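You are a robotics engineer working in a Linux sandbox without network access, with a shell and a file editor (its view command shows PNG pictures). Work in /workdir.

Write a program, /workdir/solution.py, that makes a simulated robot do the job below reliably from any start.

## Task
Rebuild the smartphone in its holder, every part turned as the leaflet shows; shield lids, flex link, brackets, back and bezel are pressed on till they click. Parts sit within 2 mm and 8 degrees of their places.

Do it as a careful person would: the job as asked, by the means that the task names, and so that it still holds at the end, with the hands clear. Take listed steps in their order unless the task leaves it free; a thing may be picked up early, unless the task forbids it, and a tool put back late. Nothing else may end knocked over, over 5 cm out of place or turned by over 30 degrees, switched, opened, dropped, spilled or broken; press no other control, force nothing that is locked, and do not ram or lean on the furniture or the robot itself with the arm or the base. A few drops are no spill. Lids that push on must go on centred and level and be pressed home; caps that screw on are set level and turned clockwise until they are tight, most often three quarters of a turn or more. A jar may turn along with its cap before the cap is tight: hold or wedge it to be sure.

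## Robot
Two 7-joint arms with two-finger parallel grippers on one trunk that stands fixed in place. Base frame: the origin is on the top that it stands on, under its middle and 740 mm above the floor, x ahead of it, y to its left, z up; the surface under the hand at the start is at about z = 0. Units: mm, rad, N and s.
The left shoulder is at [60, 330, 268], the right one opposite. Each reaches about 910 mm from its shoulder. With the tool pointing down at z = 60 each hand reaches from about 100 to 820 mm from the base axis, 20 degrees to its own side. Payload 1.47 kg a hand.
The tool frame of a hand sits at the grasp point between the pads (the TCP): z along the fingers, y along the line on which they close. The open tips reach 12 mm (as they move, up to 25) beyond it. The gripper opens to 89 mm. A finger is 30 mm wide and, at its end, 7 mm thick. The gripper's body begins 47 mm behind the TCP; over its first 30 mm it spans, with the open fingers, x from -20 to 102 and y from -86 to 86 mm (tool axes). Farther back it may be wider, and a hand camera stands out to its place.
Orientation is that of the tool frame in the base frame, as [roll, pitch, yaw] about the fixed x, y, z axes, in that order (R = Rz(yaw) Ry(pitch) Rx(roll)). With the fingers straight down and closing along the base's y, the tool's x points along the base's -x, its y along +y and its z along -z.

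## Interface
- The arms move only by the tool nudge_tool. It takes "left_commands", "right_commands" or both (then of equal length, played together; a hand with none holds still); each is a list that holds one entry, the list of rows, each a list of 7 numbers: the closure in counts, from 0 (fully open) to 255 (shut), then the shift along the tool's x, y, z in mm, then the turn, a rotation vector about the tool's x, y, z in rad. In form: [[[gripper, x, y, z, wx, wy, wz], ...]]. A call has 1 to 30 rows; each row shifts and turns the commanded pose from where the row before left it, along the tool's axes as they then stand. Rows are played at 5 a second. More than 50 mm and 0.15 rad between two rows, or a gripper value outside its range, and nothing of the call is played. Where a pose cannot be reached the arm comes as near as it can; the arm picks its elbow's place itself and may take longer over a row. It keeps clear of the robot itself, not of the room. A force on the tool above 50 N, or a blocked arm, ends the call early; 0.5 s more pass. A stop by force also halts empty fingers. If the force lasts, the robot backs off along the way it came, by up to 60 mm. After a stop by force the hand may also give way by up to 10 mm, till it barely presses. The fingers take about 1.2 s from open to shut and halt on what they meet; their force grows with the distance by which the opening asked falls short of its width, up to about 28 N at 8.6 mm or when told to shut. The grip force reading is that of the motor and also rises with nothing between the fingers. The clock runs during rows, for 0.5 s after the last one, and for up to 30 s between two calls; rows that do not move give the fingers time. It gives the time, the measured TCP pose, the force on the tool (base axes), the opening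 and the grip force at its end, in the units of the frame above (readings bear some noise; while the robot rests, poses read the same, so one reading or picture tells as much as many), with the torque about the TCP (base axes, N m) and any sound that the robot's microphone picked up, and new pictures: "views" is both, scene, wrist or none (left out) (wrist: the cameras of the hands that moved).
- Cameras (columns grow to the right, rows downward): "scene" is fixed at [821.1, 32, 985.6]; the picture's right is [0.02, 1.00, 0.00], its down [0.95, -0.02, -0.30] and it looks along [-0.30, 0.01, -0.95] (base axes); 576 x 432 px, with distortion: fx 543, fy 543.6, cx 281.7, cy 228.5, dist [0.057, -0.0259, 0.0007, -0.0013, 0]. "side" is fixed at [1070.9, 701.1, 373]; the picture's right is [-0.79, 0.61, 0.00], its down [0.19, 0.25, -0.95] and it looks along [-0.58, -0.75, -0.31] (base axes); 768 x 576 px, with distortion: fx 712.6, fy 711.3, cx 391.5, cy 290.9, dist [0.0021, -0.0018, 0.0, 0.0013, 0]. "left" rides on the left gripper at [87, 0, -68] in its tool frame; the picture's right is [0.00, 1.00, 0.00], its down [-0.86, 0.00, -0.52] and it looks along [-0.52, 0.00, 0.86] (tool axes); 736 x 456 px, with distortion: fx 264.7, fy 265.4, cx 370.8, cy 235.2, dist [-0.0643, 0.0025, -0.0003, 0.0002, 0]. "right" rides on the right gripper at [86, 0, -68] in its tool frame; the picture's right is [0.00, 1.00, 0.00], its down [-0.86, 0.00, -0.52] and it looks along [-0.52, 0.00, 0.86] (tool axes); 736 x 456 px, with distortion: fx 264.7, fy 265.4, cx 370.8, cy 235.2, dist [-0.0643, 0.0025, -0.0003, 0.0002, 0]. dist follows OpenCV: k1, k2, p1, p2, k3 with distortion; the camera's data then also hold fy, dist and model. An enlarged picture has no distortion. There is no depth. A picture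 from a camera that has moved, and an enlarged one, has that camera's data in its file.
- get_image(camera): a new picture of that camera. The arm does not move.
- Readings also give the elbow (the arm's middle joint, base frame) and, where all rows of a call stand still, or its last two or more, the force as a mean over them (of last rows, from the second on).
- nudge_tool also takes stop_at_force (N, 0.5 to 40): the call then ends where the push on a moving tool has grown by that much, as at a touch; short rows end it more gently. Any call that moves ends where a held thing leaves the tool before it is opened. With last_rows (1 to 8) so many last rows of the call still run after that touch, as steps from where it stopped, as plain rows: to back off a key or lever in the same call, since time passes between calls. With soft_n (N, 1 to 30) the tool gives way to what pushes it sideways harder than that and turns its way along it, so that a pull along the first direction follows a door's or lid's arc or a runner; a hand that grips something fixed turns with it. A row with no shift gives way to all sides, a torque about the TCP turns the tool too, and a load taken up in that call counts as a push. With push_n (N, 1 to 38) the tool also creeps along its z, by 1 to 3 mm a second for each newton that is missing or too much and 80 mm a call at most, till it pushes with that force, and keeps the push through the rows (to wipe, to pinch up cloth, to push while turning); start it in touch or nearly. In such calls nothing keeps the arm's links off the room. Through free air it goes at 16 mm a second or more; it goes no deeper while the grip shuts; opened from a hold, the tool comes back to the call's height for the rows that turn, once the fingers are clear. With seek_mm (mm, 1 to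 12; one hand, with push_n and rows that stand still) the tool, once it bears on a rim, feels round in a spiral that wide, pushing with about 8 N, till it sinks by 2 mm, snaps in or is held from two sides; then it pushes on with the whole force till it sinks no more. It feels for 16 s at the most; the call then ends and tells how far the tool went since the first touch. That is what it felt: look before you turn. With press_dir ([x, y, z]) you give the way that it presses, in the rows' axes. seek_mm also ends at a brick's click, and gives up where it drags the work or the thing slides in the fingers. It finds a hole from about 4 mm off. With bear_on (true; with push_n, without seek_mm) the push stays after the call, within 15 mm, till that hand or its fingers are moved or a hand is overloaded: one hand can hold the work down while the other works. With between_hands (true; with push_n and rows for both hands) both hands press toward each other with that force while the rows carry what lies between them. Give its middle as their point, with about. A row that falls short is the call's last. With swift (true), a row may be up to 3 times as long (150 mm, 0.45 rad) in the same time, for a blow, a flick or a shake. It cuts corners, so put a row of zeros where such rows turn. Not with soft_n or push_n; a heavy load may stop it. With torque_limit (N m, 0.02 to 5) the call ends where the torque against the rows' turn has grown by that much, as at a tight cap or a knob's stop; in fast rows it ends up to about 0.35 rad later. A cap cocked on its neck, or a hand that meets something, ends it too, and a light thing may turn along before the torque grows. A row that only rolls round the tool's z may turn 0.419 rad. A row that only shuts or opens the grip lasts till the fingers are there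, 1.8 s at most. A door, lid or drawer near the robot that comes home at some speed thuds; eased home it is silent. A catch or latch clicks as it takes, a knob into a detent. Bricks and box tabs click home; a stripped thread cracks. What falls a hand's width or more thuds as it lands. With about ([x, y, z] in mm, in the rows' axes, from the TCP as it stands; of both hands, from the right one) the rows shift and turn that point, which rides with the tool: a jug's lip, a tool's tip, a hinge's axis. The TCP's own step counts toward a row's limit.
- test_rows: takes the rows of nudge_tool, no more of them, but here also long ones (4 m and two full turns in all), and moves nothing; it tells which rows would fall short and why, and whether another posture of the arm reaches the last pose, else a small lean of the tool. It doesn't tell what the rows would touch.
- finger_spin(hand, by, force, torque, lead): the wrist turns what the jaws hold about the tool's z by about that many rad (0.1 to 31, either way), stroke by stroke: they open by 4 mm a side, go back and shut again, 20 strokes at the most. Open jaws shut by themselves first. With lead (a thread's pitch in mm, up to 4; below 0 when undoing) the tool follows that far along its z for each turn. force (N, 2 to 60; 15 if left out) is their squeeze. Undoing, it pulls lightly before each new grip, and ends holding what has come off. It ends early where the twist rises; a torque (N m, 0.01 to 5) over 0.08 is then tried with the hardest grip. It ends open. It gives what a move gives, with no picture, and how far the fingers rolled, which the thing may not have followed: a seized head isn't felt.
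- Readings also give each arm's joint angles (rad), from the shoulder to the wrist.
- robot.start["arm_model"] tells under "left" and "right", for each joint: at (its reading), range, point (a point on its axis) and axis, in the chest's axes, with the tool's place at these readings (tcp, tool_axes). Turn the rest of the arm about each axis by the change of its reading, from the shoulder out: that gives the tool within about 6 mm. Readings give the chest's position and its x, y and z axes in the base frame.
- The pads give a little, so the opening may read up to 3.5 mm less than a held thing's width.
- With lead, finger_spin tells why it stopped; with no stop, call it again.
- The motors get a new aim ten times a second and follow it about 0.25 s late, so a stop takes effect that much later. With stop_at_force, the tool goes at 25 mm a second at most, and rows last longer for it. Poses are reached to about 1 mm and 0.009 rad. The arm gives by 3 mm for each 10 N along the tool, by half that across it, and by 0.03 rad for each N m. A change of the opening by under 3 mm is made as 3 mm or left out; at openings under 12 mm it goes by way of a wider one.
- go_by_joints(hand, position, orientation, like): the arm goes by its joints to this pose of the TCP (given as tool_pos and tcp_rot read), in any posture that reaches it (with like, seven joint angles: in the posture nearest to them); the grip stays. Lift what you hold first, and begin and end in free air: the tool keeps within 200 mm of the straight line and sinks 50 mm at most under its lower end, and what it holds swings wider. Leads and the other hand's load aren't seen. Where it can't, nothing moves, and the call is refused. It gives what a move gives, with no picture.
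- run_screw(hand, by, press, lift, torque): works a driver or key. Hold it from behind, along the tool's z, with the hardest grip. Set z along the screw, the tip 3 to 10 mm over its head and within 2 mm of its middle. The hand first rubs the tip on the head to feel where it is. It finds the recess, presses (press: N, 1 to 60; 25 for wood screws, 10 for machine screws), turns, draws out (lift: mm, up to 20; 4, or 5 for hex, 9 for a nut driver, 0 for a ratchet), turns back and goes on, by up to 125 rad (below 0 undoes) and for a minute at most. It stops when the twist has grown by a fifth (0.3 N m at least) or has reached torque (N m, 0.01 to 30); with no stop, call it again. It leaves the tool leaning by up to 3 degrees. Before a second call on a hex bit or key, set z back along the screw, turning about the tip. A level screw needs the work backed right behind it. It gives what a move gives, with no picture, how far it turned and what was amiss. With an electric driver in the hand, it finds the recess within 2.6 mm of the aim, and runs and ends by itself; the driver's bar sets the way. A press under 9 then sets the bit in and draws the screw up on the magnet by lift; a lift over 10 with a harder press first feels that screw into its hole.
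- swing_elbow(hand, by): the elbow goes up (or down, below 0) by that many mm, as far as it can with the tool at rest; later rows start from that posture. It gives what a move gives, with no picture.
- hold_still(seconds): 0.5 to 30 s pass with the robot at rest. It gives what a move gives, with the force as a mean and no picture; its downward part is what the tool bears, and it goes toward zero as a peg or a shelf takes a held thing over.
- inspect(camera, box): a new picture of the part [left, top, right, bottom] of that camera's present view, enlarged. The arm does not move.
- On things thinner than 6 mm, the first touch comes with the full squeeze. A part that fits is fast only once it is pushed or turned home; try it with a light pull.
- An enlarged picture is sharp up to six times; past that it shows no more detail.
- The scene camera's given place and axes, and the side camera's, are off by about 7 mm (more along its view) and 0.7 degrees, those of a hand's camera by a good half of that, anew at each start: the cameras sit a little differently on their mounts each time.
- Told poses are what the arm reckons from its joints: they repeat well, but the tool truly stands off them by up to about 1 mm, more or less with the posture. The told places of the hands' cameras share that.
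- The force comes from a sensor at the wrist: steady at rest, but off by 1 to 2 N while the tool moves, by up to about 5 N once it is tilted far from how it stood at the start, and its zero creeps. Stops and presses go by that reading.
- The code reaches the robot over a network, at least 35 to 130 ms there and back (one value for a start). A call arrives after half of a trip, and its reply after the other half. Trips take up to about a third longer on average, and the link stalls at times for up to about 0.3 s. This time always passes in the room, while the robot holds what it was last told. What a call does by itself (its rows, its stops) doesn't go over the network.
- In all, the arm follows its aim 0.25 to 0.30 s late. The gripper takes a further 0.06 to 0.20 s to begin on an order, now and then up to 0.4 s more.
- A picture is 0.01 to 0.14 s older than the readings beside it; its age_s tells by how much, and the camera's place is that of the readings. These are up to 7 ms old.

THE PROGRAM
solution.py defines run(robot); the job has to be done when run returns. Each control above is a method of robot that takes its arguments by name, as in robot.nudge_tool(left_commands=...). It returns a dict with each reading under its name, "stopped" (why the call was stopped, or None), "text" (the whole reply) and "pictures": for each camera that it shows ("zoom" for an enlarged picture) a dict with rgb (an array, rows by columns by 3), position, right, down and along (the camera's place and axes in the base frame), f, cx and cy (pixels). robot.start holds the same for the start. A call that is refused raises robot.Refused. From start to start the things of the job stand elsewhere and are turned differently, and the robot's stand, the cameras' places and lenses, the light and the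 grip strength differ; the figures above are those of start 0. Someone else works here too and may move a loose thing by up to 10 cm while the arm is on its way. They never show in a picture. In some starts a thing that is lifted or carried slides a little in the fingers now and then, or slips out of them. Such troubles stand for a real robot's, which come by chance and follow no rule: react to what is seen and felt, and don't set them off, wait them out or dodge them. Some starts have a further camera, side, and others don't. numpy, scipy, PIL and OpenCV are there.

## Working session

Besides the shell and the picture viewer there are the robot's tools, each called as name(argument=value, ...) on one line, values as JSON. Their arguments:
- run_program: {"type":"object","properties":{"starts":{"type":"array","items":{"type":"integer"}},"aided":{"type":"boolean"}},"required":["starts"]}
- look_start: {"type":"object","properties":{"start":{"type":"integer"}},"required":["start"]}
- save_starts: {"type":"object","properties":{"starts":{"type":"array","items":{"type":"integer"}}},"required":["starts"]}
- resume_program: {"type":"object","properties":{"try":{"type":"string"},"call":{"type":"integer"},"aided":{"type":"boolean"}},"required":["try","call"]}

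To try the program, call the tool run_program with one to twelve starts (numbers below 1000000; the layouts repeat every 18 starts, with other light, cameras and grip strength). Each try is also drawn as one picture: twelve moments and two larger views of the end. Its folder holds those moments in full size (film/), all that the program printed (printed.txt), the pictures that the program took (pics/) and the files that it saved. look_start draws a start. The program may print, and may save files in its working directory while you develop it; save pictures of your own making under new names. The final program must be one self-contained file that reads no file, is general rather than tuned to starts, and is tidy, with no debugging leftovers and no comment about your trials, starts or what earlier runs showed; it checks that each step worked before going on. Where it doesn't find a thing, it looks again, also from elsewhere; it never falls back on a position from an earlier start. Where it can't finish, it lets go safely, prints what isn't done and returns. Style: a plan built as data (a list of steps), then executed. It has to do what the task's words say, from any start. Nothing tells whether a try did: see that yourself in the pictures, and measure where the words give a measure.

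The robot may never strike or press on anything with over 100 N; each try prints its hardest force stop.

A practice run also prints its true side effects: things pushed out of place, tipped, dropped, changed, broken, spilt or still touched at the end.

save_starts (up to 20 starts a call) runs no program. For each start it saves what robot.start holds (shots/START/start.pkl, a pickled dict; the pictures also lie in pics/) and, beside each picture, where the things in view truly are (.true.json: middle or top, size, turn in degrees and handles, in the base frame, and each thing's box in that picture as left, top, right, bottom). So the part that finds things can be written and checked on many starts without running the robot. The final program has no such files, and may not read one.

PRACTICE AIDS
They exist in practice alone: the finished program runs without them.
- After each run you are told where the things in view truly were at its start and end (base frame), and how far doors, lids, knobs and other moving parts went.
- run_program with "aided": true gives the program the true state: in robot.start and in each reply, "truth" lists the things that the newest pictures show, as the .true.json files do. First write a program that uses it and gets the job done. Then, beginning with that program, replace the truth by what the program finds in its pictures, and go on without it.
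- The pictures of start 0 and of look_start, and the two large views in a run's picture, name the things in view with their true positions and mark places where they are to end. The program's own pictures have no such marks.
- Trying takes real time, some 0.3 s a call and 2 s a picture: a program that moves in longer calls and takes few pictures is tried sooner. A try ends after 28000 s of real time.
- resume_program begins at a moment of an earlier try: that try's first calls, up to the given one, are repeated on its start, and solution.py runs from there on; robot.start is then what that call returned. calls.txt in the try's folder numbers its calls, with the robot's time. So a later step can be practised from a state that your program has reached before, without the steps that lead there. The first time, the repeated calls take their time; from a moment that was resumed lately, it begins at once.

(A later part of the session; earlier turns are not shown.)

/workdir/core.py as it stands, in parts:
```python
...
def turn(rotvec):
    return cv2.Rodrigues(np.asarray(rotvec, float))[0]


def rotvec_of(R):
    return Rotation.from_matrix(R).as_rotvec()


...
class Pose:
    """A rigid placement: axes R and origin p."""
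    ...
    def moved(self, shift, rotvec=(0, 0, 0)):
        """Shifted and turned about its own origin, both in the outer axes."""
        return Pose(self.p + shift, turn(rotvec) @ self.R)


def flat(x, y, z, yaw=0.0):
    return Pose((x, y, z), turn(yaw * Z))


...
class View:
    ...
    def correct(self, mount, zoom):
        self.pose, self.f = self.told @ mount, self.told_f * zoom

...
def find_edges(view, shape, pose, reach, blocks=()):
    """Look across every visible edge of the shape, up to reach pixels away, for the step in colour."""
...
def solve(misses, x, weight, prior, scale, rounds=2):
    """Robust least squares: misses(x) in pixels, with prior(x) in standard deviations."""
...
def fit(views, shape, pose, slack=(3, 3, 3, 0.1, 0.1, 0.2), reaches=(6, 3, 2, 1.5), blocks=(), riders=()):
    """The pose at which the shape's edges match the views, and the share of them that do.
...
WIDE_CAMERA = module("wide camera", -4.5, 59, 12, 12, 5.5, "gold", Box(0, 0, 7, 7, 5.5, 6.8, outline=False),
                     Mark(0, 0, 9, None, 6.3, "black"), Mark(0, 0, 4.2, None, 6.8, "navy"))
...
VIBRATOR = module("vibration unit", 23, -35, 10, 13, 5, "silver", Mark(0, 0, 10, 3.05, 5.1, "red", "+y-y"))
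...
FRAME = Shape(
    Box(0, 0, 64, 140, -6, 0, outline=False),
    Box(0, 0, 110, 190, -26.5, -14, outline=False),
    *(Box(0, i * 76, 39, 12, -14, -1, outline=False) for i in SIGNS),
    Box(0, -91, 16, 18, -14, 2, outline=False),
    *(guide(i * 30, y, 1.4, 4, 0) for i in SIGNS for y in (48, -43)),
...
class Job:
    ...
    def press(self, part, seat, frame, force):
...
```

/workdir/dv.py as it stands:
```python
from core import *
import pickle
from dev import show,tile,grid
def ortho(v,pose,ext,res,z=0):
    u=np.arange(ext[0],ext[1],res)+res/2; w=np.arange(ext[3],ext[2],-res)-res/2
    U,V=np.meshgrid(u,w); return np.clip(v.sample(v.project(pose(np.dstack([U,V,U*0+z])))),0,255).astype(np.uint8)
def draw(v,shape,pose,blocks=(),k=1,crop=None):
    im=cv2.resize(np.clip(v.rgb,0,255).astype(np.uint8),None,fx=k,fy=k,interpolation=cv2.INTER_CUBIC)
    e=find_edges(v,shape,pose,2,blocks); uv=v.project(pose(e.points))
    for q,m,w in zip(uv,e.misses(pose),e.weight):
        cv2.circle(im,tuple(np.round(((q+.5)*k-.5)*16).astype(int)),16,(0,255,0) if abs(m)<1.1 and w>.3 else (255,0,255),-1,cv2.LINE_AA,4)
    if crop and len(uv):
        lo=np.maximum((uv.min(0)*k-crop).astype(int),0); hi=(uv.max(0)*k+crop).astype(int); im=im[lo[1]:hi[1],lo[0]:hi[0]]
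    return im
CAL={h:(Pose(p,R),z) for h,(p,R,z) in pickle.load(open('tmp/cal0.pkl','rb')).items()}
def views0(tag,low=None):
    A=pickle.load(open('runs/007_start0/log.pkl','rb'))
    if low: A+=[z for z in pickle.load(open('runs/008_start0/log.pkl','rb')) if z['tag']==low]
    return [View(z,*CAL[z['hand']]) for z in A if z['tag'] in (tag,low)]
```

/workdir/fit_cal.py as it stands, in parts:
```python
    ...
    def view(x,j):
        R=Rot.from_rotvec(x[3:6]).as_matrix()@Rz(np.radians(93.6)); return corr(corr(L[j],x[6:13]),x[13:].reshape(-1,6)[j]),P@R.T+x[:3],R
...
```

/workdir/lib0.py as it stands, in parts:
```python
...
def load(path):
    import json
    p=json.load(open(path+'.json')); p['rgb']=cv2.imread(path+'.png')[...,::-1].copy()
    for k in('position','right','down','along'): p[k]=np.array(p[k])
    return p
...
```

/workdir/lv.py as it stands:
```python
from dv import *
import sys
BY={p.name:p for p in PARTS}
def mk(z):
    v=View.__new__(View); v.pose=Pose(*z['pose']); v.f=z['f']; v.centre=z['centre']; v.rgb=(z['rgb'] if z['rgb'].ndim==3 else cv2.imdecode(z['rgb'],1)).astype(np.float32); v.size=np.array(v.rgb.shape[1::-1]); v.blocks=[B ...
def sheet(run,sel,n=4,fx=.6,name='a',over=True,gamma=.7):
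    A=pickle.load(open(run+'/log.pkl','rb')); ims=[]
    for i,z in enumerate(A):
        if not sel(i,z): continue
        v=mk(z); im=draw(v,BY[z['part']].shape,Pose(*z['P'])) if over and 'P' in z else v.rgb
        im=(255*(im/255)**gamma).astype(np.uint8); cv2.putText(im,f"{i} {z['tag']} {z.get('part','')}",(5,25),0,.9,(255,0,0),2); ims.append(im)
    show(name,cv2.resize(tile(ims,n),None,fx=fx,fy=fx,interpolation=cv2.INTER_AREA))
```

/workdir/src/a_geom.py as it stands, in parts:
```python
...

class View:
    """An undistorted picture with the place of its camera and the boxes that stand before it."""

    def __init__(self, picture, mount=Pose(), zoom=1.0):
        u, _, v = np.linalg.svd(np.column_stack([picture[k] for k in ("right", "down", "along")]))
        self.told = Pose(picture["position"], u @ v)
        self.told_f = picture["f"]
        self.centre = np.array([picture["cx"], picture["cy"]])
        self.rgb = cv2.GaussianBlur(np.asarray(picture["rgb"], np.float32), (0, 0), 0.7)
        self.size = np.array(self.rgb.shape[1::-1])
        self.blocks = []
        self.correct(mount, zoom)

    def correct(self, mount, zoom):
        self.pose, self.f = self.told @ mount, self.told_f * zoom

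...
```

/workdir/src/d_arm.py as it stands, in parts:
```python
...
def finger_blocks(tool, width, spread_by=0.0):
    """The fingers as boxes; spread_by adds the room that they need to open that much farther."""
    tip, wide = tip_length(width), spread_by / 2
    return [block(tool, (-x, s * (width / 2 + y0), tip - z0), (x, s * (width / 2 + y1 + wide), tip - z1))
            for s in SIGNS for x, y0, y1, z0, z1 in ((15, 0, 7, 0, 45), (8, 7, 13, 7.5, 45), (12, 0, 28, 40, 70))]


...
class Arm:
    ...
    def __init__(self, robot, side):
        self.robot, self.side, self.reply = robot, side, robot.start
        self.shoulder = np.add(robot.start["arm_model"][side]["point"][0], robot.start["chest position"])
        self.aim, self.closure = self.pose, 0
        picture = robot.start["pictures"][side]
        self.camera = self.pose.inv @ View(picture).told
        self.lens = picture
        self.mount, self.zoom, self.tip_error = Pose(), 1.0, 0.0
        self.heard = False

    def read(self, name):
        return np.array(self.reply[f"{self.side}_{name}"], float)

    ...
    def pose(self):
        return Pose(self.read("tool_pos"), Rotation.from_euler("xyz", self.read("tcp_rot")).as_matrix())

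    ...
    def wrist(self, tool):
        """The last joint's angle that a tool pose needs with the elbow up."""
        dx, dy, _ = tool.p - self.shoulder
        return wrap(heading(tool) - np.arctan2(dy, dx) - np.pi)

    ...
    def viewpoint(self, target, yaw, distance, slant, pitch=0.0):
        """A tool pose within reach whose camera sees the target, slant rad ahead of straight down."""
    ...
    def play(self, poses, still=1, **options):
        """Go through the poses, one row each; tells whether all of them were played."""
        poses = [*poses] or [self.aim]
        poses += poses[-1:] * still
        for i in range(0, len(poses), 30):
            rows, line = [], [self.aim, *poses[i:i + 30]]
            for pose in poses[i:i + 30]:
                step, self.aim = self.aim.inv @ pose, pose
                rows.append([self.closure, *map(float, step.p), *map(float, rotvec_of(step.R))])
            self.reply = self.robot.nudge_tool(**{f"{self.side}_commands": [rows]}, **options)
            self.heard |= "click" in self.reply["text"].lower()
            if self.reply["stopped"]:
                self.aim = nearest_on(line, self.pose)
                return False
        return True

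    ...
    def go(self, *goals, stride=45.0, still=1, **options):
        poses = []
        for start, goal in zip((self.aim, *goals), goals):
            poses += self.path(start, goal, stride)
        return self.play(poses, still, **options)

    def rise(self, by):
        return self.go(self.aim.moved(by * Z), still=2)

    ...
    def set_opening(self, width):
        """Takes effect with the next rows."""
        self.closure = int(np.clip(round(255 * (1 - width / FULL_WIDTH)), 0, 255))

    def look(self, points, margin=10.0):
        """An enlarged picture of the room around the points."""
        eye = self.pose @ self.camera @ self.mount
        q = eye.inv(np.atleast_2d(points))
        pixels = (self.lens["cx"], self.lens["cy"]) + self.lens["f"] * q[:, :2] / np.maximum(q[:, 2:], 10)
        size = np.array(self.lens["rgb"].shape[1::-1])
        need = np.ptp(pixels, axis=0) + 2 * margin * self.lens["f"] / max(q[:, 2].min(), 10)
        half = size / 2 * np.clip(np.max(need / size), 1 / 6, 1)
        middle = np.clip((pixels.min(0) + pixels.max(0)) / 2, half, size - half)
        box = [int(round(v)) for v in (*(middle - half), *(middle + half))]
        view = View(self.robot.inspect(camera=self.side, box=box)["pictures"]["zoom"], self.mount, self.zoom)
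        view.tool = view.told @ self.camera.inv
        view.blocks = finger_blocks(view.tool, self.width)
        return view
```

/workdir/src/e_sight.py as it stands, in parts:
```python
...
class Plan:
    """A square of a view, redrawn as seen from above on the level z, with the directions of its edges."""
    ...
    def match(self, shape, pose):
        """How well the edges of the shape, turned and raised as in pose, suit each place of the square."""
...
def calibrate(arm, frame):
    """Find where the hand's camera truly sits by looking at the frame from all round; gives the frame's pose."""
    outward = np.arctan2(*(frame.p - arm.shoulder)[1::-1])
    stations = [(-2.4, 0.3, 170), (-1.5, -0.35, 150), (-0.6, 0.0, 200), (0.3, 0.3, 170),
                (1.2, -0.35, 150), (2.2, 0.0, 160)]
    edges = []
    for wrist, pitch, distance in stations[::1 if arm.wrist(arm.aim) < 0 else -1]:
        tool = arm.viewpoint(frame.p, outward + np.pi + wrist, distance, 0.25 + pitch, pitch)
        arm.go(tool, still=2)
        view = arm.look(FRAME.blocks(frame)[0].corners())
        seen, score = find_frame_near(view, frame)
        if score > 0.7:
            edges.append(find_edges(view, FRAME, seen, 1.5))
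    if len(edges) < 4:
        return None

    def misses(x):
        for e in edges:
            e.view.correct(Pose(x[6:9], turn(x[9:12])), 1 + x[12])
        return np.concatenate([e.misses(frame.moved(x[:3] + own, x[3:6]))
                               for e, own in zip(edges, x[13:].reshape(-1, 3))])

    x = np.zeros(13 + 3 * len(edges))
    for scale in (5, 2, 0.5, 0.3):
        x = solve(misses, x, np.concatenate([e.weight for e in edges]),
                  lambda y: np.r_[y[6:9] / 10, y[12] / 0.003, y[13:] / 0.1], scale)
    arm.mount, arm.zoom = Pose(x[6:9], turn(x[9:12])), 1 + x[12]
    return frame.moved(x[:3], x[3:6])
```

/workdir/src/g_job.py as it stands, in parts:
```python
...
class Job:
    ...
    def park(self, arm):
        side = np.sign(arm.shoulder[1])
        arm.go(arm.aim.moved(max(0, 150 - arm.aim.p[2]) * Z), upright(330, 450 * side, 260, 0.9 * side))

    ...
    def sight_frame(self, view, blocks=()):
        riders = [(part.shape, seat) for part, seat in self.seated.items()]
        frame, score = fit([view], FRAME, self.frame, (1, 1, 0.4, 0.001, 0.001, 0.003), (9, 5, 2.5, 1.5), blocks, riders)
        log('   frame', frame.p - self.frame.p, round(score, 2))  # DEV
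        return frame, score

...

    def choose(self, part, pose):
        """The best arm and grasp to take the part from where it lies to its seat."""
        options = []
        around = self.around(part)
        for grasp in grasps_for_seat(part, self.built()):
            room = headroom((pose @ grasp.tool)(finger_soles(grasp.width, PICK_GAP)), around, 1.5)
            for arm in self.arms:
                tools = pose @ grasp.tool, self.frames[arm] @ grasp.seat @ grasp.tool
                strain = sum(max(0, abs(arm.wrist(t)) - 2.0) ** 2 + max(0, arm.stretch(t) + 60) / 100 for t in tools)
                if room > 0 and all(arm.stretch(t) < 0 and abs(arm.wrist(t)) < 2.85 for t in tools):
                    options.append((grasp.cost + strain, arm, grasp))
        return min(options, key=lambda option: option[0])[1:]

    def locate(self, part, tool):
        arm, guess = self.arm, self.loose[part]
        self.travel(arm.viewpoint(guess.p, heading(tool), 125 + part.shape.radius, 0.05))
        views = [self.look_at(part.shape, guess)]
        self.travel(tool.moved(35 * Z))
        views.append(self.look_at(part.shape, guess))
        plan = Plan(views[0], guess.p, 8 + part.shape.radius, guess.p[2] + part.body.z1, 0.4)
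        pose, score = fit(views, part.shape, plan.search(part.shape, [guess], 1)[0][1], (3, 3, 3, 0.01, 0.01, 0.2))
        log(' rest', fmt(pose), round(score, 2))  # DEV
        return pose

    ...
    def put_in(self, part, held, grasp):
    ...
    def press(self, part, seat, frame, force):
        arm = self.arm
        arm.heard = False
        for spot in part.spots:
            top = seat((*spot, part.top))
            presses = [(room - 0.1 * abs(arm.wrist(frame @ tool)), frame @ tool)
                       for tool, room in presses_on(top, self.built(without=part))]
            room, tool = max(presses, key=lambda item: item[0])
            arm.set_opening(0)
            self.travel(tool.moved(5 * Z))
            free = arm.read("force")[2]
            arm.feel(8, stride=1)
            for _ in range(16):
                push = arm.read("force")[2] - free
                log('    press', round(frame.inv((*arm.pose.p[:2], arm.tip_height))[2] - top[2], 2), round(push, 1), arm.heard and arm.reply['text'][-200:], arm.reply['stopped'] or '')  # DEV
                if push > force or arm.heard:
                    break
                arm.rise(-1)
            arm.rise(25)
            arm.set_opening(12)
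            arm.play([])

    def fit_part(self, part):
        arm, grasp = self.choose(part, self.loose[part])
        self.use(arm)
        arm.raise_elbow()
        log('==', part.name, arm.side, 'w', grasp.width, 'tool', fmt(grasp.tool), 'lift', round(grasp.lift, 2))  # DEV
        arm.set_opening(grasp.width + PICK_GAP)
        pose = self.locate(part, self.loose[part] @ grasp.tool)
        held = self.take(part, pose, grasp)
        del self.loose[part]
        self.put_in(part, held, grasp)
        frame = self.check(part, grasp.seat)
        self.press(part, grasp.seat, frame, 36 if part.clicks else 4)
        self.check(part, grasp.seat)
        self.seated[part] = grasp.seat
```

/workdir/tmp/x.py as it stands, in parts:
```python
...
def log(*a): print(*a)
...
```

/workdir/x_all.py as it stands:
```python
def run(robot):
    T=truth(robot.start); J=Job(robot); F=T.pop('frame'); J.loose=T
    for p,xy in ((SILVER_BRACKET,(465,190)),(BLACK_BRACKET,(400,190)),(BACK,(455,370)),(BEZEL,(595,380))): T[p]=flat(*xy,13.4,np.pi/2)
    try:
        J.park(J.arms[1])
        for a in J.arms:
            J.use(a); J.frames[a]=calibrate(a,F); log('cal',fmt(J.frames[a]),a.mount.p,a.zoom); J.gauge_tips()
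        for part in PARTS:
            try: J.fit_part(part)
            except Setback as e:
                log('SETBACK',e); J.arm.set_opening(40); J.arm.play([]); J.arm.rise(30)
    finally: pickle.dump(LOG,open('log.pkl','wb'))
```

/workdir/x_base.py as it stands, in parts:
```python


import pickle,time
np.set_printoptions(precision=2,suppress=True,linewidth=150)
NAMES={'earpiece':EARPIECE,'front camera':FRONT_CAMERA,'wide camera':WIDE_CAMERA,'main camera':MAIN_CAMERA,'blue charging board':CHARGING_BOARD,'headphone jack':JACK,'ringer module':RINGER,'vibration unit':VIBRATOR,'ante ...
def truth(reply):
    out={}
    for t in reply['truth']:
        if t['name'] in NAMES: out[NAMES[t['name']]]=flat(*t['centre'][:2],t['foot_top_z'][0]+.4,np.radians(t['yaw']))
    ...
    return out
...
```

```bash
cd /workdir; cat > t2.py <<'E'
from lv import *
from scipy.optimize import least_squares
np.set_printoptions(precision=2,suppress=True,linewidth=150)
for st in (0,2,4):
  A=pickle.load(open(f'runs/021_start{st}/log.pkl','rb'))
  for side in('left','right'):
    Zs=[z for z in A if z['tag']==side and z['s']>.7]
    # single-view free fit of the frame
    for world in('told','reading'):
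        E=[]
        for z in Zs:
            v=mk(z); F=Pose(*z['F']); F,s=fit([v],FRAME,F,(5,5,5,.1,.1,.1),(2,1.5,1.5)); e=find_edges(v,FRAME,F,1.5)
            v.told=v.pose if world=='told' else Pose(*z['reading'])@Pose(*z['camera']); v.told_f=v.f; E.append(e)
        frame=Pose(*Zs[0]['F'])
        def misses(x):
            for e in E: e.view.correct(Pose(x[6:9],turn(x[9:12])),1+x[12])
            return np.concatenate([e.misses(frame.moved(x[:3]+own[:3],x[3:6]+own[3:])) for e,own in zip(E,x[13:].reshape(-1,6))])
        x=np.zeros(13+6*len(E))
        for sc in(5,2,.5,.3): x=solve(misses,x,np.concatenate([e.weight for e in E]),lambda y:np.r_[y[6:9]/10,y[12]/.01,(y[13:].reshape(-1,6)/(.2,.2,.2,.002,.002,.002)).ravel()],sc)
        o=x[13:].reshape(-1,6); f=frame.moved(x[:3],x[3:6])
        print(st,side,world,len(E),f.p,np.degrees(rotvec_of(f.R@flat(0,0,0,f.yaw).R.T)),'mount',x[6:9],'zoom %.4f'%x[12],'scatter',o[:,:3].std(0),np.degrees(o[:,3:].std(0)),'px %.2f'%np.median(np.abs(misses(x))))
E
python t2.py
```

```text
0 left told 10 [575.99   8.9   30.66] [0.06 0.1  0.  ] mount [-1.26  2.99  8.54] zoom 0.0023 scatter [0.14 0.09 0.21] [0.04 0.06 0.02] px 0.06
0 left reading 10 [576.29   8.91  30.73] [ 0.03 -0.02 -0.  ] mount [-0.58  3.15  8.38] zoom 0.0027 scatter [0.13 0.1  0.11] [0.03 0.07 0.03] px 0.06
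0 right told 10 [574.75   8.13  30.95] [0.08 0.15 0.  ] mount [-0.79 -6.16  2.02] zoom 0.0015 scatter [0.18 0.14 0.12] [0.06 0.05 0.02] px 0.06
0 right reading 10 [575.7    8.84  30.4 ] [0.01 0.02 0.  ] mount [ 0.35 -5.77  2.71] zoom 0.0005 scatter [0.11 0.16 0.12] [0.07 0.05 0.02] px 0.06
2 left told 10 [533.98  81.99  30.32] [ 0.04 -0.03 -0.  ] mount [2.43 1.43 0.88] zoom 0.0010 scatter [0.1  0.12 0.22] [0.09 0.06 0.02] px 0.12
2 left reading 10 [534.08  81.86  30.18] [ 0.   -0.01  0.  ] mount [2.76 1.53 1.2 ] zoom 0.0009 scatter [0.18 0.1  0.2 ] [0.09 0.06 0.04] px 0.12
2 right told 10 [533.82  82.75  30.69] [ 0.1  -0.05 -0.  ] mount [-1.88  0.28  1.53] zoom 0.0007 scatter [0.13 0.13 0.11] [0.09 0.04 0.02] px 0.09
2 right reading 10 [534.22  81.81  30.06] [ 0.05 -0.03 -0.  ] mount [-2.7   0.76  2.22] zoom 0.0014 scatter [0.13 0.13 0.19] [0.09 0.07 0.03] px 0.09
4 left told 10 [485.09 100.08  30.71] [ 0.07 -0.05 -0.  ] mount [ 0.76  1.88 -0.22] zoom 0.0014 scatter [0.09 0.12 0.13] [0.04 0.05 0.02] px 0.05
4 left reading 10 [485.15  99.82  30.4 ] [ 0.03 -0.02 -0.  ] mount [0.31 1.64 0.24] zoom 0.0009 scatter [0.11 0.13 0.13] [0.06 0.05 0.02] px 0.05
4 right told 10 [484.44 101.77  30.95] [0.17 0.01 0.  ] mount [-2.59  2.23  2.47] zoom 0.0017 scatter [0.09 0.14 0.19] [0.04 0.07 0.02] px 0.06
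4 right reading 10 [484.52 100.77  30.4 ] [0.12 0.03 0.  ] mount [-3.29  2.33  3.33] zoom 0.0015 scatter [0.15 0.09 0.17] [0.04 0.06 0.03] px 0.06
```

```bash
cd /workdir
python - <<'E'
def sub(path,a,b,n=1):
    s=open(path).read(); assert a in s,(path,a); open(path,'w').write(s.replace(a,b,n))
sub('src/a_geom.py','''class View:
    """An undistorted picture with the place of its camera and the boxes that stand before it."""

    def __init__(self, picture, mount=Pose(), zoom=1.0):
        u, _, v = np.linalg.svd(np.column_stack([picture[k] for k in ("right", "down", "along")]))
        self.told = Pose(picture["position"], u @ v)
        self.told_f = picture["f"]
''','''class View:
    """An undistorted picture from a hand's camera, with the boxes that stand before it."""

    def __init__(self, picture, tool, camera, zoom, blocks):
        self.tool, self.told_f, self.blocks = tool, picture["f"], blocks
''')
sub('src/a_geom.py','''        self.blocks = []
        self.correct(mount, zoom)

    def correct(self, mount, zoom):
        self.pose, self.f = self.told @ mount, self.told_f * zoom''','''        self.correct(camera, zoom)

    def correct(self, camera, zoom):
        self.pose, self.f = self.tool @ camera, self.told_f * zoom''')
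sub('src/d_arm.py','''        picture = robot.start["pictures"][side]
        self.camera = self.pose.inv @ View(picture).told
        self.lens = picture
        self.mount, self.zoom, self.tip_error = Pose(), 1.0, 0.0
''','''        self.lens = robot.start["pictures"][side]
        axes = Rotation.from_matrix(np.column_stack([self.lens[k] for k in ("right", "down", "along")]))
        self.camera = self.pose.inv @ Pose(self.lens["position"], axes.as_matrix())
        self.zoom, self.tip_error = 1.0, 0.0
''')
sub('src/d_arm.py',"eye = self.pose @ self.camera @ self.mount","eye = self.pose @ self.camera")
sub('src/d_arm.py','''        view = View(self.robot.inspect(camera=self.side, box=box)["pictures"]["zoom"], self.mount, self.zoom)
        view.tool = view.told @ self.camera.inv
        view.blocks = finger_blocks(view.tool, self.width)
        return view''','''        picture = self.robot.inspect(camera=self.side, box=box)["pictures"]["zoom"]
        return View(picture, self.pose, self.camera, self.zoom, finger_blocks(self.pose, self.width))''')
sub('src/d_arm.py','''            self.heard |= "click" in self.reply["text"].lower()
''','''            self.heard |= "click" in self.reply["text"].lower()
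            odd(self.reply)  # DEV
''')
sub('src/e_sight.py',"e.view.correct(Pose(x[6:9], turn(x[9:12])), 1 + x[12])","e.view.correct(arm.camera @ Pose(x[6:9], turn(x[9:12])), 1 + x[12])")
sub('src/e_sight.py',"arm.mount, arm.zoom = Pose(x[6:9], turn(x[9:12])), 1 + x[12]","arm.camera, arm.zoom = arm.camera @ Pose(x[6:9], turn(x[9:12])), 1 + x[12]")
sub('src/e_sight.py','''    stations = [(-2.4, 0.3, 170), (-1.5, -0.35, 150), (-0.6, 0.0, 200), (0.3, 0.3, 170),
                (1.2, -0.35, 150), (2.2, 0.0, 160)]''','''    stations = [(-2.4, 0.3, 0.55, 170), (-1.9, 0, 0.7, 135), (-1.3, -0.35, -0.1, 150), (-0.6, 0, 0.25, 230),
                (0.1, 0, 0.7, 130), (0.7, 0.3, 0.55, 190), (1.3, -0.35, -0.1, 150), (2.2, 0, 0.7, 135)]''')
sub('src/e_sight.py','''    for wrist, pitch, distance in stations[::1 if arm.wrist(arm.aim) < 0 else -1]:
        tool = arm.viewpoint(frame.p, outward + np.pi + wrist, distance, 0.25 + pitch, pitch)
        arm.go(tool, still=2)''','''    for wrist, pitch, slant, distance in stations[::1 if arm.wrist(arm.aim) < 0 else -1]:
        arm.go(arm.viewpoint(frame.p, outward + np.pi + wrist, distance, slant, pitch), still=2)''')
sub('src/e_sight.py',"if len(edges) < 4:","if len(edges) < 5:")
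sub('src/g_job.py',"(1, 1, 0.4, 0.001, 0.001, 0.003), (9, 5, 2.5, 1.5)","(1, 1, 0.06, 0.001, 0.001, 0.003), (9, 5, 2.5, 1.5)")
sub('src/g_job.py',"""    def choose(self, part, pose):""","""    def choose(self, part, pose, skip=0):""")
sub('src/g_job.py',"""            for arm in self.arms:
""","""            if part is VIBRATOR and grasp.width == 10: continue  # DEV
            for arm in self.arms:
""")
sub('src/g_job.py',"plan = Plan(views[0], guess.p, 8 + part.shape.radius","plan = Plan(views[0], guess.p, 8 + part.shape.radius")
sub('src/g_job.py','''            for _ in range(16):
                push = arm.read("force")[2] - free
''','''            for n in (4, 10, 16, 22, 30, 38):
                arm.play([], still=7, push_n=n)
                arm.aim = arm.pose
                push = arm.read("force")[2] - free
''')
sub('src/g_job.py','''                if push > force or arm.heard:
                    break
                arm.rise(-1)
''','''                if n >= force or arm.heard:
                    break
''')
sub('src/g_job.py',"36 if part.clicks else 4","38 if part.clicks else 4")
sub('src/g_job.py','''        self.put_in(part, held, grasp)
''','''        self.frames[arm] = Pose((*(f := self.put_in(part, held, grasp)).p[:2], self.frame.p[2]), f.R)
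''')
E
cat >> x_base.py <<'E'
SEEN=set()
def odd(r):
    import re
    for l in r['text'].split('\n'):
        if not re.match(r'(t:|left_|right_|chest|truth)',l):
            k=re.sub(r'[-\d.]+','#',l)
            if k not in SEEN or 'lick' in l or 'ound' in l: SEEN.add(k); print('      TEXT',l[:300])
E
python - <<'E'
s=open('/workdir/x_all.py').read()
s=s.replace("a.mount.p","a.camera.p").replace("            try: J.fit_part(part)","            if part is WIDE_CAMERA: T[part]=truth(robot.get_image(camera='scene'))[part]\n            try: J.fit_part(part)\n            except Setback as e:\n              log('SETBACK',e); J.arm.set_opening(40); J.arm.play([]); J.arm.rise(30); J.park(J.arm); T[part]=truth(robot.get_image(camera='scene')).get(part,T[part])\n              try: J.fit_part(part)\n              except Setback as e: log('SETBACK',e); J.arm.set_opening(40); J.arm.play([]); J.arm.rise(30)").replace("""
            except Setback as e:
                log('SETBACK',e); J.arm.set_opening(40); J.arm.play([]); J.arm.rise(30)
    finally""","\n    finally")
open('/workdir/x_all.py','w').write(s)
E
cat x_all.py; sh b.sh x_all.py
```

```text
def run(robot):
    T=truth(robot.start); J=Job(robot); F=T.pop('frame'); J.loose=T
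    for p,xy in ((SILVER_BRACKET,(465,190)),(BLACK_BRACKET,(400,190)),(BACK,(455,370)),(BEZEL,(595,380))): T[p]=flat(*xy,13.4,np.pi/2)
    try:
        J.park(J.arms[1])
        for a in J.arms:
            J.use(a); J.frames[a]=calibrate(a,F); log('cal',fmt(J.frames[a]),a.camera.p,a.zoom); J.gauge_tips()
        for part in PARTS:
            if part is WIDE_CAMERA: T[part]=truth(robot.get_image(camera='scene'))[part]
            try: J.fit_part(part)
            except Setback as e:
              log('SETBACK',e); J.arm.set_opening(40); J.arm.play([]); J.arm.rise(30); J.park(J.arm); T[part]=truth(robot.get_image(camera='scene')).get(part,T[part])
              try: J.fit_part(part)
              except Setback as e: log('SETBACK',e); J.arm.set_opening(40); J.arm.play([]); J.arm.rise(30)
    finally: pickle.dump(LOG,open('log.pkl','wb'))
```

run_program(starts=[0], aided=true)

```text
start 0: the program ran to its end; ended at 1368 s after 954 calls; force stops 0; side effects: none; picture: runs/022_start0/film.png
truly, at the start (base frame, mm): clamped phone frame middle [576.0, 9.0, 18.0], turned 94.0 degrees; main camera middle [452.0, 124.0, 7.0], turned -127.0 degrees; wide camera middle [397.0, 40.0, 7.0], turned 41.0 degrees; front camera middle [495.0, -181.0, 7.0], turned -97.0 degrees; earpiece middle [403.0, 88.0, 7.0], turned 114.0 degrees; ringer module middle [663.0, 93.0, 7.0], turned -157.0 degrees; headphone jack middle [626.0, 398.0, 7.0], turned -155.0 degrees; vibration unit middle [598.0, 278.0, 7.0], turned 146.0 degrees; antenna module middle [422.0, -35.0, 7.0], turned -162.0 degrees; fingerprint sensor middle [584.0, -274.0, 7.0], turned -153.0 degrees; green main board middle [530.0, -120.0, 15.0], turned 90.0 degrees; blue charging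 board middle [546.0, 190.0, 16.0], turned 90.0 degrees; smartphone battery middle [565.0, -220.0, 16.0], turned 90.0 degrees; large shield lid middle [610.0, -80.0, 15.0], turned 90.0 degrees; small shield lid middle [610.0, -140.0, 15.0], turned 90.0 degrees; main flex link middle [480.0, 260.0, 14.0], turned 90.0 degrees
truly, at the end (base frame, mm): clamped phone frame middle [578.0, 8.0, 18.0], turned 93.0 degrees; main camera middle [520.0, -15.0, 31.0], turned 93.0 degrees; wide camera middle [519.0, 0.0, 31.0], turned 93.0 degrees; front camera middle [518.0, 12.0, 31.0], turned -87.0 degrees; earpiece middle [518.0, 25.0, 31.0], turned 93.0 degrees; ringer module middle [636.0, -8.0, 31.0], turned 93.0 degrees; headphone jack middle [634.0, 31.0, 31.0], turned 93.0 degrees; vibration unit middle [611.0, 34.0, 31.0], turned 93.0 degrees; antenna module middle [591.0, 32.0, 31.0], turned 93.0 degrees; fingerprint sensor middle [570.0, 31.0, 31.0], turned -177.0 degrees; green main board middle [544.0, 6.0, 30.0], turned 93.0 degrees; blue charging board middle [635.0, 12.0, 31.0], turned 93.0 degrees; smartphone battery middle [593.0, 3.0, 31.0], turned 93.0 degrees; large shield lid middle [540.0, -7.0, 33.0], turned 93.0 degrees; small shield lid middle [538.0, 20.0, 33.0], turned 93.0 degrees; main flex link middle [592.0, 9.0, 33.0], turned -87.0 degrees
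  [-0.09  0.09  2.49] 0.9 
     [-0.08  0.19  2.29] 2.6 
   frame [-0.08 -0.35 -0.02] 0.7
 after [-0.42  1.27  0.29] [-0.3   0.5  -0.46] 0.72
    press 1.27 4.0 False 
    press 0.07 9.8 False 
    press -0.03 14.6 False 
    press -0.13 21.5 False 
    press -0.23 30.9 False 
    press -0.33 37.5 False 
   frame [ 0.25 -0.16  0.  ] 0.68
 after [ 0.1  -0.06  0.37] [-2.06  0.02 -1.  ] 0.7
== back left w 64 tool [ 0.    0.   21.59] [ 127.28 -127.28   -0.  ] lift 0.0
 rest [456.26 370.04  13.47] [-0.05 -0.01 90.02] 1.0
 touch [-8.65  0.35] [-2.4 -0.9  3.6]
 open [ 0.11 -0.07 -0.01] 0.99 depth 4.88
 shut 64.0 18.5 [-0.9 -0.3  0.4] [0.  0.  0.1]
 held [-0.03  0.02  0.04] [0.11 0.13 0.01] 0.99 64.0 18.4
 over: slip [ 0.2  -0.13  0.02] 0.96
   frame [0. 0. 0.] 0.0
  steered 1 [-0.06 -0.23  3.71] [-0.07  0.59 -0.17]
     [ 0.04 -0.22  2.51] -0.1 
     [ 0.08 -0.24  1.81] 1.3 
     [-0.03 -0.43  1.71] 2.8 
  steered 3 [0.08 0.48 3.61] [-0.01  0.59 -0.17]
     [-0.34  0.09  2.71] -0.1 
     [ 0.1  -0.04  2.21] 0.7 
     [ 0.08 -0.24  2.01] 2.5 
  steered 1 [-0.02 -0.02  3.51] [-0.01  1.05 -0.17]
     [-0.03 -0.22  2.51] 0.0 
     [-0.   -0.42  2.11] 1.7 
  steered 0 [-0.11  0.18  3.71] [-0.01  1.05 -0.17]
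     [-0.12 -0.12  2.41] -0.2 
     [-0.09 -0.22  2.11] 1.6 
   frame [0. 0. 0.] 0.0
 after [0.2  0.21 1.03] [-0.24  0.31 -0.28] 0.99
    press 1.43 4.5 False 
    press 1.23 9.6 False 
    press 1.03 16.0 False 
    press -0.27 22.8 False 
    press -0.37 29.7 False 
    press -0.47 38.3 False 
   frame [0. 0. 0.] 0.0
 after [-0.35 -0.3   0.06] [-0.39  1.05 -0.  ] 0.98
== bezel left w 17 tool [ 0.    0.   24.96] [  0. 180.   0.] lift 0.0
 rest [596.36 379.73  13.95] [ 0.03  0.34 89.93] 0.84
 touch [-8.74  0.26] [-0.9  1.8  2.6]
 open [ 0.01 -0.2  -0.  ] 0.95 depth 2.84
 shut 17.3 16.1 [-0.7 -0.1  0.4] [ 0.1  0.  -0.1]
 held [-0.01  0.04  0.  ] [0.5  0.04 0.19] 0.91 17.3 16.5
 over: slip [ 0.09 -0.04  0.  ] 0.88
   frame [ 0.6  -0.35  0.02] 0.98
  steered 2 [ 0.11 -0.13  2.22] [ 0.18 -0.76 -0.17]
     [-0.11 -0.31  2.12] 1.8 
  steered 0 [ 0.03 -0.12  2.72] [ 0.18 -0.82 -0.17]
     [-0.08  0.09  2.12] 0.6 
     [-0.19 -0.01  1.92] 2.5 
   frame [-0.23  0.4   0.02] 1.0
 after [ 0.55 -0.41  0.16] [-0.3  -0.83 -0.06] 0.96
    press 1.41 3.2 False 
    press 1.11 10.1 False 
    press 0.01 14.4 False 
    press -0.09 20.4 False 
    press -0.19 29.7 False 
    press -0.29 37.3 False 
   frame [-0.05  0.01  0.02] 0.62
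 after [-0.33 -0.15 -0.01] [-0.08 -0.82 -0.49] 0.93
```

```bash
cd /workdir; grep -v "^ *\[\|frame \|steered\|rest \|over:" runs/022_start0/printed.txt | cut -c1-150 | head -c 13000
```

```text
      TEXT right joints allow a turn about the tool's z of: [6.283, -1.745]
      TEXT left joints allow a turn about the tool's z of: [1.047, -5.934]
cal [576.18   8.96  30.57] [ 0.01 -0.05 93.64] [ 79.58  -1.06 -62.03] 1.0005470310643125
      TEXT stopped in row 7 (left hand): the force on the tool changed by as much as was asked; the commanded pose now lies on the row's line, as far 
tip error -0.23257466856252407 [-0.3  0.1  2.8]
cal [575.67   8.9   30.9 ] [ 0.01  0.01 93.82] [ 90.72  -0.7  -63.03] 1.000379319795194
      TEXT stopped in row 7 (right hand): the force on the tool changed by as much as was asked; the commanded pose now lies on the row's line, as far
tip error -0.8057969791853594 [-0.7 -0.2  2.2]
== earpiece left w 9 tool [ 0.    0.   26.58] [  0. 180.   0.] lift 2.5
 touch [0.61 0.61] [-0.9  0.8  2.7]
 open [ 0.22 -0.35  0.  ] 0.85 depth 2.95
 shut 9.1 18.8 [ 0.  -0.1  0. ] [0. 0. 0.]
 held [-0.05  0.07  0.  ] [0.2 0.1 0.1] 0.94 9.1 18.4
 after [-0.    0.1  -0.03] [ 0.46 -0.68  0.64] 1.0
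    press -0.39 4.8 False 
 after [ 0.06  0.07 -0.11] [-0.75 -0.57  0.48] 1.0
== front camera right w 10 tool [ 0.    0.   27.62] [  0. 180.   0.] lift 1.5
 touch [0.4 0.4] [-1.4 -0.8  2.6]
 open [ 0.07  0.26 -0.  ] 0.99 depth 3.07
 shut 9.9 17.7 [-0.4 -0.1  0. ] [0. 0. 0.]
 held [-0.05  0.16 -0.01] [-0.16  0.03 -0.  ] 0.98 9.9 17.6
 after [0.26 0.23 0.08] [-0.2  -1.35 -0.07] 0.98
    press -0.14 2.9 False 
 after [0.16 0.05 0.11] [-0.84  1.01 -0.1 ] 0.95
== wide camera left w 12 tool [ 0.    0.   27.18] [  0. 180.   0.] lift 2.0
 touch [0.66 0.66] [-0.6  0.6  2.7]
 open [-0.63 -0.48 -0.  ] 0.7 depth 3.42
 shut 12.0 16.6 [0.2 0.  0.4] [0. 0. 0.]
 held [-0.2   0.11  0.  ] [-0.28  0.23 -0.01] 0.44 12.0 16.7
 after [ 0.21  0.23 -0.19] [-0.23 -3.07  0.04] 0.82
    press -0.31 3.2 False 
 after [ 0.19  0.03 -0.22] [3.53 0.15 0.  ] 0.8
== main camera left w 14 tool [ 0.    0.   27.23] [  0. 180.   0.] lift 2.0
 touch [-0.08 -0.08] [-0.4  0.3  2.8]
 open [0.21 0.17 0.  ] 0.71 depth 3.57
 shut 14.1 16.7 [0.  0.2 0.4] [-0.1  0.  -0.1]
 held [-0.09  0.11 -0.01] [ 0.25 -0.33 -0.13] 0.45 14.1 16.3
 after [ 0.47  0.2  -0.17] [ 1.17 -4.74 -1.43] 0.8
    press -0.24 4.6 False 
 after [ 0.27  0.25 -0.14] [ 4.99  0.34 -0.45] 0.78
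== charging board left w 22 tool [ 0.    6.   25.72] [ 127.28 -127.28   -0.  ] lift 1.4
 touch [-8.7  0.3] [-0.8  0.6  3.1]
 open [ 0.66  0.11 -0.  ] 0.96 depth 2.05
 shut 20.0 0.2 [-0.6  0.5  2.7] [ 0.2 -0.4  1.7]
SETBACK the fingers lost it
== charging board left w 22 tool [ 0.    6.   25.72] [ 127.28 -127.28   -0.  ] lift 1.4
 touch [-9.59 -0.59] [-0.7  0.2  3. ]
 open [-0.47 -0.    0.  ] 0.86 depth 2.45
 shut 22.1 18.4 [0.  0.2 0.4] [ 0.   0.  -0.1]
 held [ 0.02  0.15 -0.  ] [ 0.03 -0.05  0.31] 0.85 22.1 17.9
 after [0.02 0.1  0.04] [ 0.57  0.41 -0.8 ] 1.0
    press 0.13 3.5 False 
 after [0.08 0.12 0.14] [ 0.7   0.62 -0.62] 1.0
== headphone jack left w 16 tool [ 1.5   0.   27.75] [  0. 180.   0.] lift 1.5
 touch [0.77 0.77] [-1.  -0.5  3.2]
 open [ 0.38  0.2  -0.  ] 0.73 depth 2.71
      TEXT stopped in row 1 (left hand): the held thing left the tool; the commanded pose is now the measured one
 shut 14.1 0.1 [-0.4  0.5  2.5] [0.5 0.8 2.6]
SETBACK the fingers lost it
== headphone jack left w 16 tool [ 1.5   0.   27.75] [  0. 180.   0.] lift 1.5
 touch [0.82 0.82] [-0.5 -0.4  3. ]
 open [ 0.41  0.33 -0.  ] 0.66 depth 2.82
 shut 16.0 16.8 [-0.1 -0.1  0.6] [-0.1  0.  -0.1]
 held [-0.23  0.07  0.01] [-0.06  0.19  0.07] 0.86 16.0 16.4
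 after [-0.17 -0.22 -0.07] [ 0.34 -0.76 -0.13] 1.0
    press -0.61 4.3 False 
 after [ 0.13 -0.03 -0.1 ] [ 0.36  1.17 -0.06] 1.0
== ringer left w 16 tool [-6.    0.   27.75] [  0. 180.   0.] lift 1.5
 touch [0.43 0.43] [-0.5  0.5  3. ]
 open [ 0.27  0.27 -0.  ] 0.76 depth 3.02
 shut 16.0 16.3 [0.1 0.  0.6] [ 0.   0.  -0.1]
 held [-0.09  0.09  0.  ] [0.12 0.22 0.25] 0.8 16.0 16.3
      TEXT the left upper arm leant on something, up to 24 N
      TEXT hardest press of base, trunk or arm so far: 36 N
 after [-0.11 -0.26  0.03] [ 0.59 -0.72  0.66] 0.84
    press -0.55 4.4 False 
 after [ 0.07 -0.33 -0.05] [0.37 0.45 0.34] 0.89
== antenna left w 20 tool [ 0.    0.   26.75] [  0. 180.   0.] lift 0.4
 touch [0.17 0.17] [-1.   0.1  2.9]
 open [ 0.06  0.14 -0.  ] 0.94 depth 3.03
 shut 20.0 18.3 [0.  0.1 0.5] [0. 0. 0.]
 held [-0.18  0.12 -0.  ] [-0.11 -0.09  0.06] 1.0 20.0 18.2
 after [-0.16 -0.25  0.15] [ 0.29 -2.05  0.23] 1.0
    press 0.18 4.6 False 
 after [-0.2   0.23  0.1 ] [ 0.15 -0.85 -0.15] 1.0
== vibration unit left w 13 tool [ 0.    0.   26.71] [  0. 180.   0.] lift 4.2
 touch [1. 1.] [-0.8  0.1  2.7]
 open [ 0.5  -0.33  0.  ] 0.87 depth 2.95
 shut 12.8 16.1 [0.  0.1 0.2] [ 0.   0.  -0.1]
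 held [-0.3  0.1 -0. ] [-0.14 -0.14  0.13] 0.83 12.8 16.3
 after [ 0.16  0.05 -0.02] [-0.45 -0.37  0.49] 0.84
    press -0.11 3.8 False 
 after [0.13 0.1  0.03] [-1.14 -0.31  0.27] 0.84
== fingerprint sensor right w 11 tool [ 0.    0.   26.65] [  0. 180.   0.] lift 0.4
 touch [0.11 0.11] [-1.6  0.3  2. ]
 open [-0.39 -0.47  0.  ] 0.68 depth 2.7
 shut 10.9 17.5 [-0.7  0.4 -0.7] [ 0.   0.  -0.1]
 held [-0.29  0.16 -0.01] [ 0.01 -0.96 -0.09] 0.7 10.9 17.7
 after [ 0.11 -0.19 -0.03] [ 0.35 -0.97  0.11] 1.0
    press 0.47 4.5 False 
 after [0.06 0.45 0.16] [ 0.93 -0.27 -0.14] 0.91
== main board right w 54 tool [-0.   -4.5  22.71] [ 127.28 -127.28   -0.  ] lift 1.4
 touch [-9.34 -0.34] [-1.3 -0.3  2.1]
 open [-0.38 -0.11  0.01] 0.86 depth 2.08
 shut 54.1 18.1 [-0.7  0.4 -0.4] [0. 0. 0.]
 held [ 0.02  0.19 -0.01] [-0.33 -0.19 -0.33] 0.95 54.1 18.2
 after [ 0.08 -0.27  0.34] [-0.04  0.07 -0.12] 0.99
    press -0.59 4.1 False 
 after [ 0.21 -0.29  0.37] [ 0.04  0.05 -0.29] 0.99
== battery right w 42 tool [ 0.    0.   25.42] [ 127.28 -127.28   -0.  ] lift 3.2
 touch [-8.59  0.41] [-1.7  0.1  1.8]
 open [ 0.11 -0.08 -0.  ] 0.93 depth 3.28
 shut 41.9 17.8 [-0.4  0.4 -0.7] [0. 0. 0.]
 held [-0.03  0.12 -0.  ] [-0.17 -0.11 -0.1 ] 0.92 41.9 18.3
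 after [-0.33  0.22  0.2 ] [-1.54  0.12 -0.23] 0.95
    press 0.61 5.3 False 
 after [-0.28 -0.02  0.05] [-0.63 -0.05 -0.09] 1.0
== small shield lid right w 15 tool [-0.   -1.5  25.14] [ 127.28 -127.28   -0.  ] lift 1.9
 touch [-9.34 -0.34] [-0.9  0.7  1.6]
 open [ 0.07 -0.29 -0.  ] 0.99 depth 2.89
 shut 14.7 17.7 [-0.4  1.  -0.8] [ 0.   0.  -0.1]
 held [-0.21  0.13 -0.01] [ 0.7  -0.57 -0.27] 1.0 14.7 18.2
 after [-0.26  0.97  0.52] [1.7  0.09 0.02] 0.92
    press 1.39 4.4 False 
    press 0.99 12.2 False 
      TEXT heard: snap
    press 0.09 17.9 False 
    press -0.01 22.8 False 
    press -0.11 32.2 False 
    press -0.21 39.0 False 
 after [-0.63  0.09  0.13] [-0.25  0.57  0.12] 0.96
== large shield lid right w 20 tool [-0.   -3.   25.15] [ 127.28 -127.28   -0.  ] lift 1.9
 touch [-9.02 -0.02] [-1.3  0.6  1.8]
 open [ 0.11 -0.25  0.  ] 0.98 depth 2.6
 shut 20.0 17.3 [-0.4  1.  -0.6] [ 0.   0.  -0.1]
 held [-0.09  0.12 -0.01] [ 0.58 -0.1  -0.65] 1.0 20.0 17.5
 after [0.03 0.7  0.66] [ 1.33  0.1  -0.17] 1.0
    press 1.55 4.0 False 
    press 1.25 10.4 False 
    press -0.05 16.2 False 
    press -0.15 22.0 False 
    press -0.25 29.1 False 
    press -0.35 37.9 False 
 after [-0.73  0.17  0.15] [-0.06  1.36 -0.29] 0.95
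== flex link left w 11 tool [  0.   -30.75  25.15] [ 127.28 -127.28   -0.  ] lift 1.8
 touch [-8.59  0.41] [-1.4  0.4  3.1]
 open [0.45 0.08 0.  ] 0.89 depth 2.2
 shut 10.4 0.7 [-1.8 -1.5  2. ] [-0.4 -0.6  0.6]
SETBACK the fingers lost it
== flex link left w 11 tool [  0.   -30.75  25.15] [ 127.28 -127.28   -0.  ] lift 1.8
 touch [-8.72  0.28] [-1.5  0.1  3.1]
 open [ 0.26 -0.16  0.  ] 0.92 depth 3.0
 shut 11.2 17.6 [-0.3 -0.1  0.6] [ 0.  -0.1 -0.1]
 held [-0.55  0.45 -0.01] [-0.56 -0.26 -0.63] 0.87 11.2 18.0
 after [-0.45  1.    0.7 ] [ 0.67 -0.41  0.55] 0.88
    press 0.77 4.1 False 
    press 0.57 9.3 False 
    press 0.37 14.7 False 
    press 0.17 20.8 False 
    press -0.23 27.9 False 
    press -0.33 37.2 False 
    press 0.01 -26.5 False 
    press 0.01 -22.8 False 
    press -0.19 -15.6 False 
    press -0.29 -9.9 False 
    press -0.29 -2.5 False 
    press -0.29 7.1 False 
 after [-0.14  0.15  0.16] [ 0.5   0.85 -0.75] 0.89
== black bracket left w 59.4 tool [ 0.    1.5  22.89] [ 127.28 -127.28   -0.  ] lift 0.0
 touch [-8.17  0.83] [-1.2  0.1  3.6]
 open [ 0.44  0.42 -0.  ] 0.83 depth 3.22
 shut 59.5 18.5 [-0.6 -0.1  0.9] [0.1 0.  0.1]
 held [ 0.08 -0.11  0.  ] [-0.04  0.46 -0.09] 0.93 59.5 17.8
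 after [0.04 0.06 0.01] [ 1.16 -0.21  0.69] 0.59
    press 1.4 3.9 False 
    press 1.1 9.1 False 
    press -0.1 15.3 False 
    press -0.2 20.6 False 
    press -0.3 29.8 False 
    press -0.3 37.8 False 
 after [-0.13 -0.82  0.41] [-1.   -0.07  0.65] 0.73
== silver bracket left w 59.4 tool [ 0.    0.   22.89] [ 127.28 -127.28   -0.  ] lift 0.0
 touch [-8.03  0.97] [-1.9  0.1  2.7]
 open [ 0.65  0.11 -0.  ] 0.84 depth 2.97
 shut 59.5 18.1 [-0.8 -0.5  0.4] [0.  0.1 0. ]
 held [-0.13 -0.14 -0.  ] [ 0.06 -0.92  0.01] 0.95 59.5 18.4
 after [-0.42  1.27  0.29] [-0.3   0.5  -0.46] 0.72
    press 1.27 4.0 False 
    press 0.07 9.8 False 
    press -0.03 14.6 False 
    press -0.13 21.5 False 
    press -0.23 30.9 False 
    press -0.33 37.5 False 
 after [ 0.1  -0.06  0.37] [-2.06  0.02 -1.  ] 0.7
== back left w 64 tool [ 0.    0.   21.59] [ 127.28 -127.28   -0.  ] lift 0.0
 touch [-8.65  0.35] [-2.4 -0.9  3.6]
 open [ 0.11 -0.07 -0.01] 0.99 depth 4.88
 shut 64.0 18.5 [-0.9 -0.3  0.4] [0.  0.  0.1]
 held [-0.03  0.02  0.04] [0.11 0.13 0.01] 0.99 64.0 18.4
 after [0.2  0.21 1.03] [-0.24  0.31 -0.28] 0.99
    press 1.43 4.5 False 
    press 1.23 9.6 False 
    press 1.03 16.0 False 
    press -0.27 22.8 False 
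    press -0.37 29.7 False 
    press -0.47 38.3 False 
 after [-0.35 -0.3   0.06] [-0.39  1.05 -0.  ] 0.98
== bezel left w 17 tool [ 0.    0.   24.96] [  0. 180.   0.] lift 0.0
 touch [-8.74  0.26] [-0.9  1.8  2.6]
 open [ 0.01 -0.2  -0.  ] 0.95 depth 2.84
 shut 17.3 16.1 [-0.7 -0.1  0.4] [ 0.1  0.  -0.1]
 held [-0.01  0.04  0.  ] [0.5  0.04 0.19] 0.91 17.3 16.5
 after [ 0.55 -0.41  0.16] [-0.3  -0.83 -0.06] 0.96
    press 1.41 3.2 False 
    press 1.11 10.1 False 
    press 0.01 14.4 False 
    press -0.09 20.4 False 
    press -0.19 29.7 False 
    press -0.29 37.3 False 
 after [-0.33 -0.15 -0.01] [-0.08 -0.82 -0.49] 0.93
```

```bash
cd /workdir
grep -n -B12 -A8 "leant" runs/022_start0/printed.txt | cut -c1-120; ls runs/022_start0/film; python -c "
import pickle;d=pickle.load(open('shots/0/start.pkl','rb'));print(d['arm_model']['left'])"
```

```text
129-     [-0.16 -0.26  1.04] 2.4 
130-   frame [ 0.29  0.42 -0.01] 0.93
131- after [-0.17 -0.22 -0.07] [ 0.34 -0.76 -0.13] 1.0
132-    press -0.61 4.3 False 
133-   frame [0.14 0.15 0.01] 0.94
134- after [ 0.13 -0.03 -0.1 ] [ 0.36  1.17 -0.06] 1.0
135-== ringer left w 16 tool [-6.    0.   27.75] [  0. 180.   0.] lift 1.5
136- rest [663.47  92.83   4.07] [  -0.59   -0.22 -156.73] 0.92
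137- touch [0.43 0.43] [-0.5  0.5  3. ]
138- open [ 0.27  0.27 -0.  ] 0.76 depth 3.02
139- shut 16.0 16.3 [0.1 0.  0.6] [ 0.   0.  -0.1]
140- held [-0.09  0.09  0.  ] [0.12 0.22 0.25] 0.8 16.0 16.3
141:      TEXT the left upper arm leant on something, up to 24 N
142- over: slip [ 0.11 -0.07  0.  ] 0.78
143-   frame [-0.15 -0.06 -0.06] 0.9
144-      TEXT hardest press of base, trunk or arm so far: 36 N
145-  steered 4 [0.24 0.32 2.94] [-0.25  0.1  -0.09]
146-     [0.02 0.05 2.54] 0.3 
147-     [0.22 0.37 1.54] 0.6 
148-     [-0.11 -0.44  1.64] 2.2 
149-  steered 4 [ 0.06 -0.34  3.2 ] [0.22 0.56 0.08]
00_0s.png
01_52s.png
02_103s.png
03_161s.png
04_240s.png
05_365s.png
06_482s.png
07_629s.png
08_777s.png
09_959s.png
10_1148s.png
11_1368s.png
{'at': [0.64438, -0.42377, -0.2995, 2.29511, -0.12776, 1.25559, -2.73144], 'range': [[-3.05433, 3.05433], [-2.02458, 2.05949], [-3.05433, 3.05433], [-0.05236, 3.15905], [-3.05433, 3.05433], [-1.65806, 3.10669], [-3.05433, 3.05433]], 'point': [[60.0, 330.0, 0.0], [60.0, 330.0, 0.0], [-36.3, 402.4, 267.1], [9.5, 387.3, 287.7], [334.0, 257.1, 254.8], [334.0, 257.1, 254.8], [403.7, 226.8, 157.8]], 'axis': [[0.0, 0.0, -1.0], [0.6007, 0.7994, 0.0], [0.3288, -0.247, -0.9115], [0.3591, 0.9254, -0.1213], [-0.8721, 0.379, 0.3097], [0.3985, 0.9172, -0.0001], [-0.0003, 0.0003, 1.0]], 'slides': [False, False, False, False, False, False, False], 'tcp': [403.8, 226.7, 8.0], 'tool_axes': [[-1.0, -0.0003, -0.0003], [-0.0003, 1.0, -0.0003], [0.0003, -0.0003, -1.0]]}
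```

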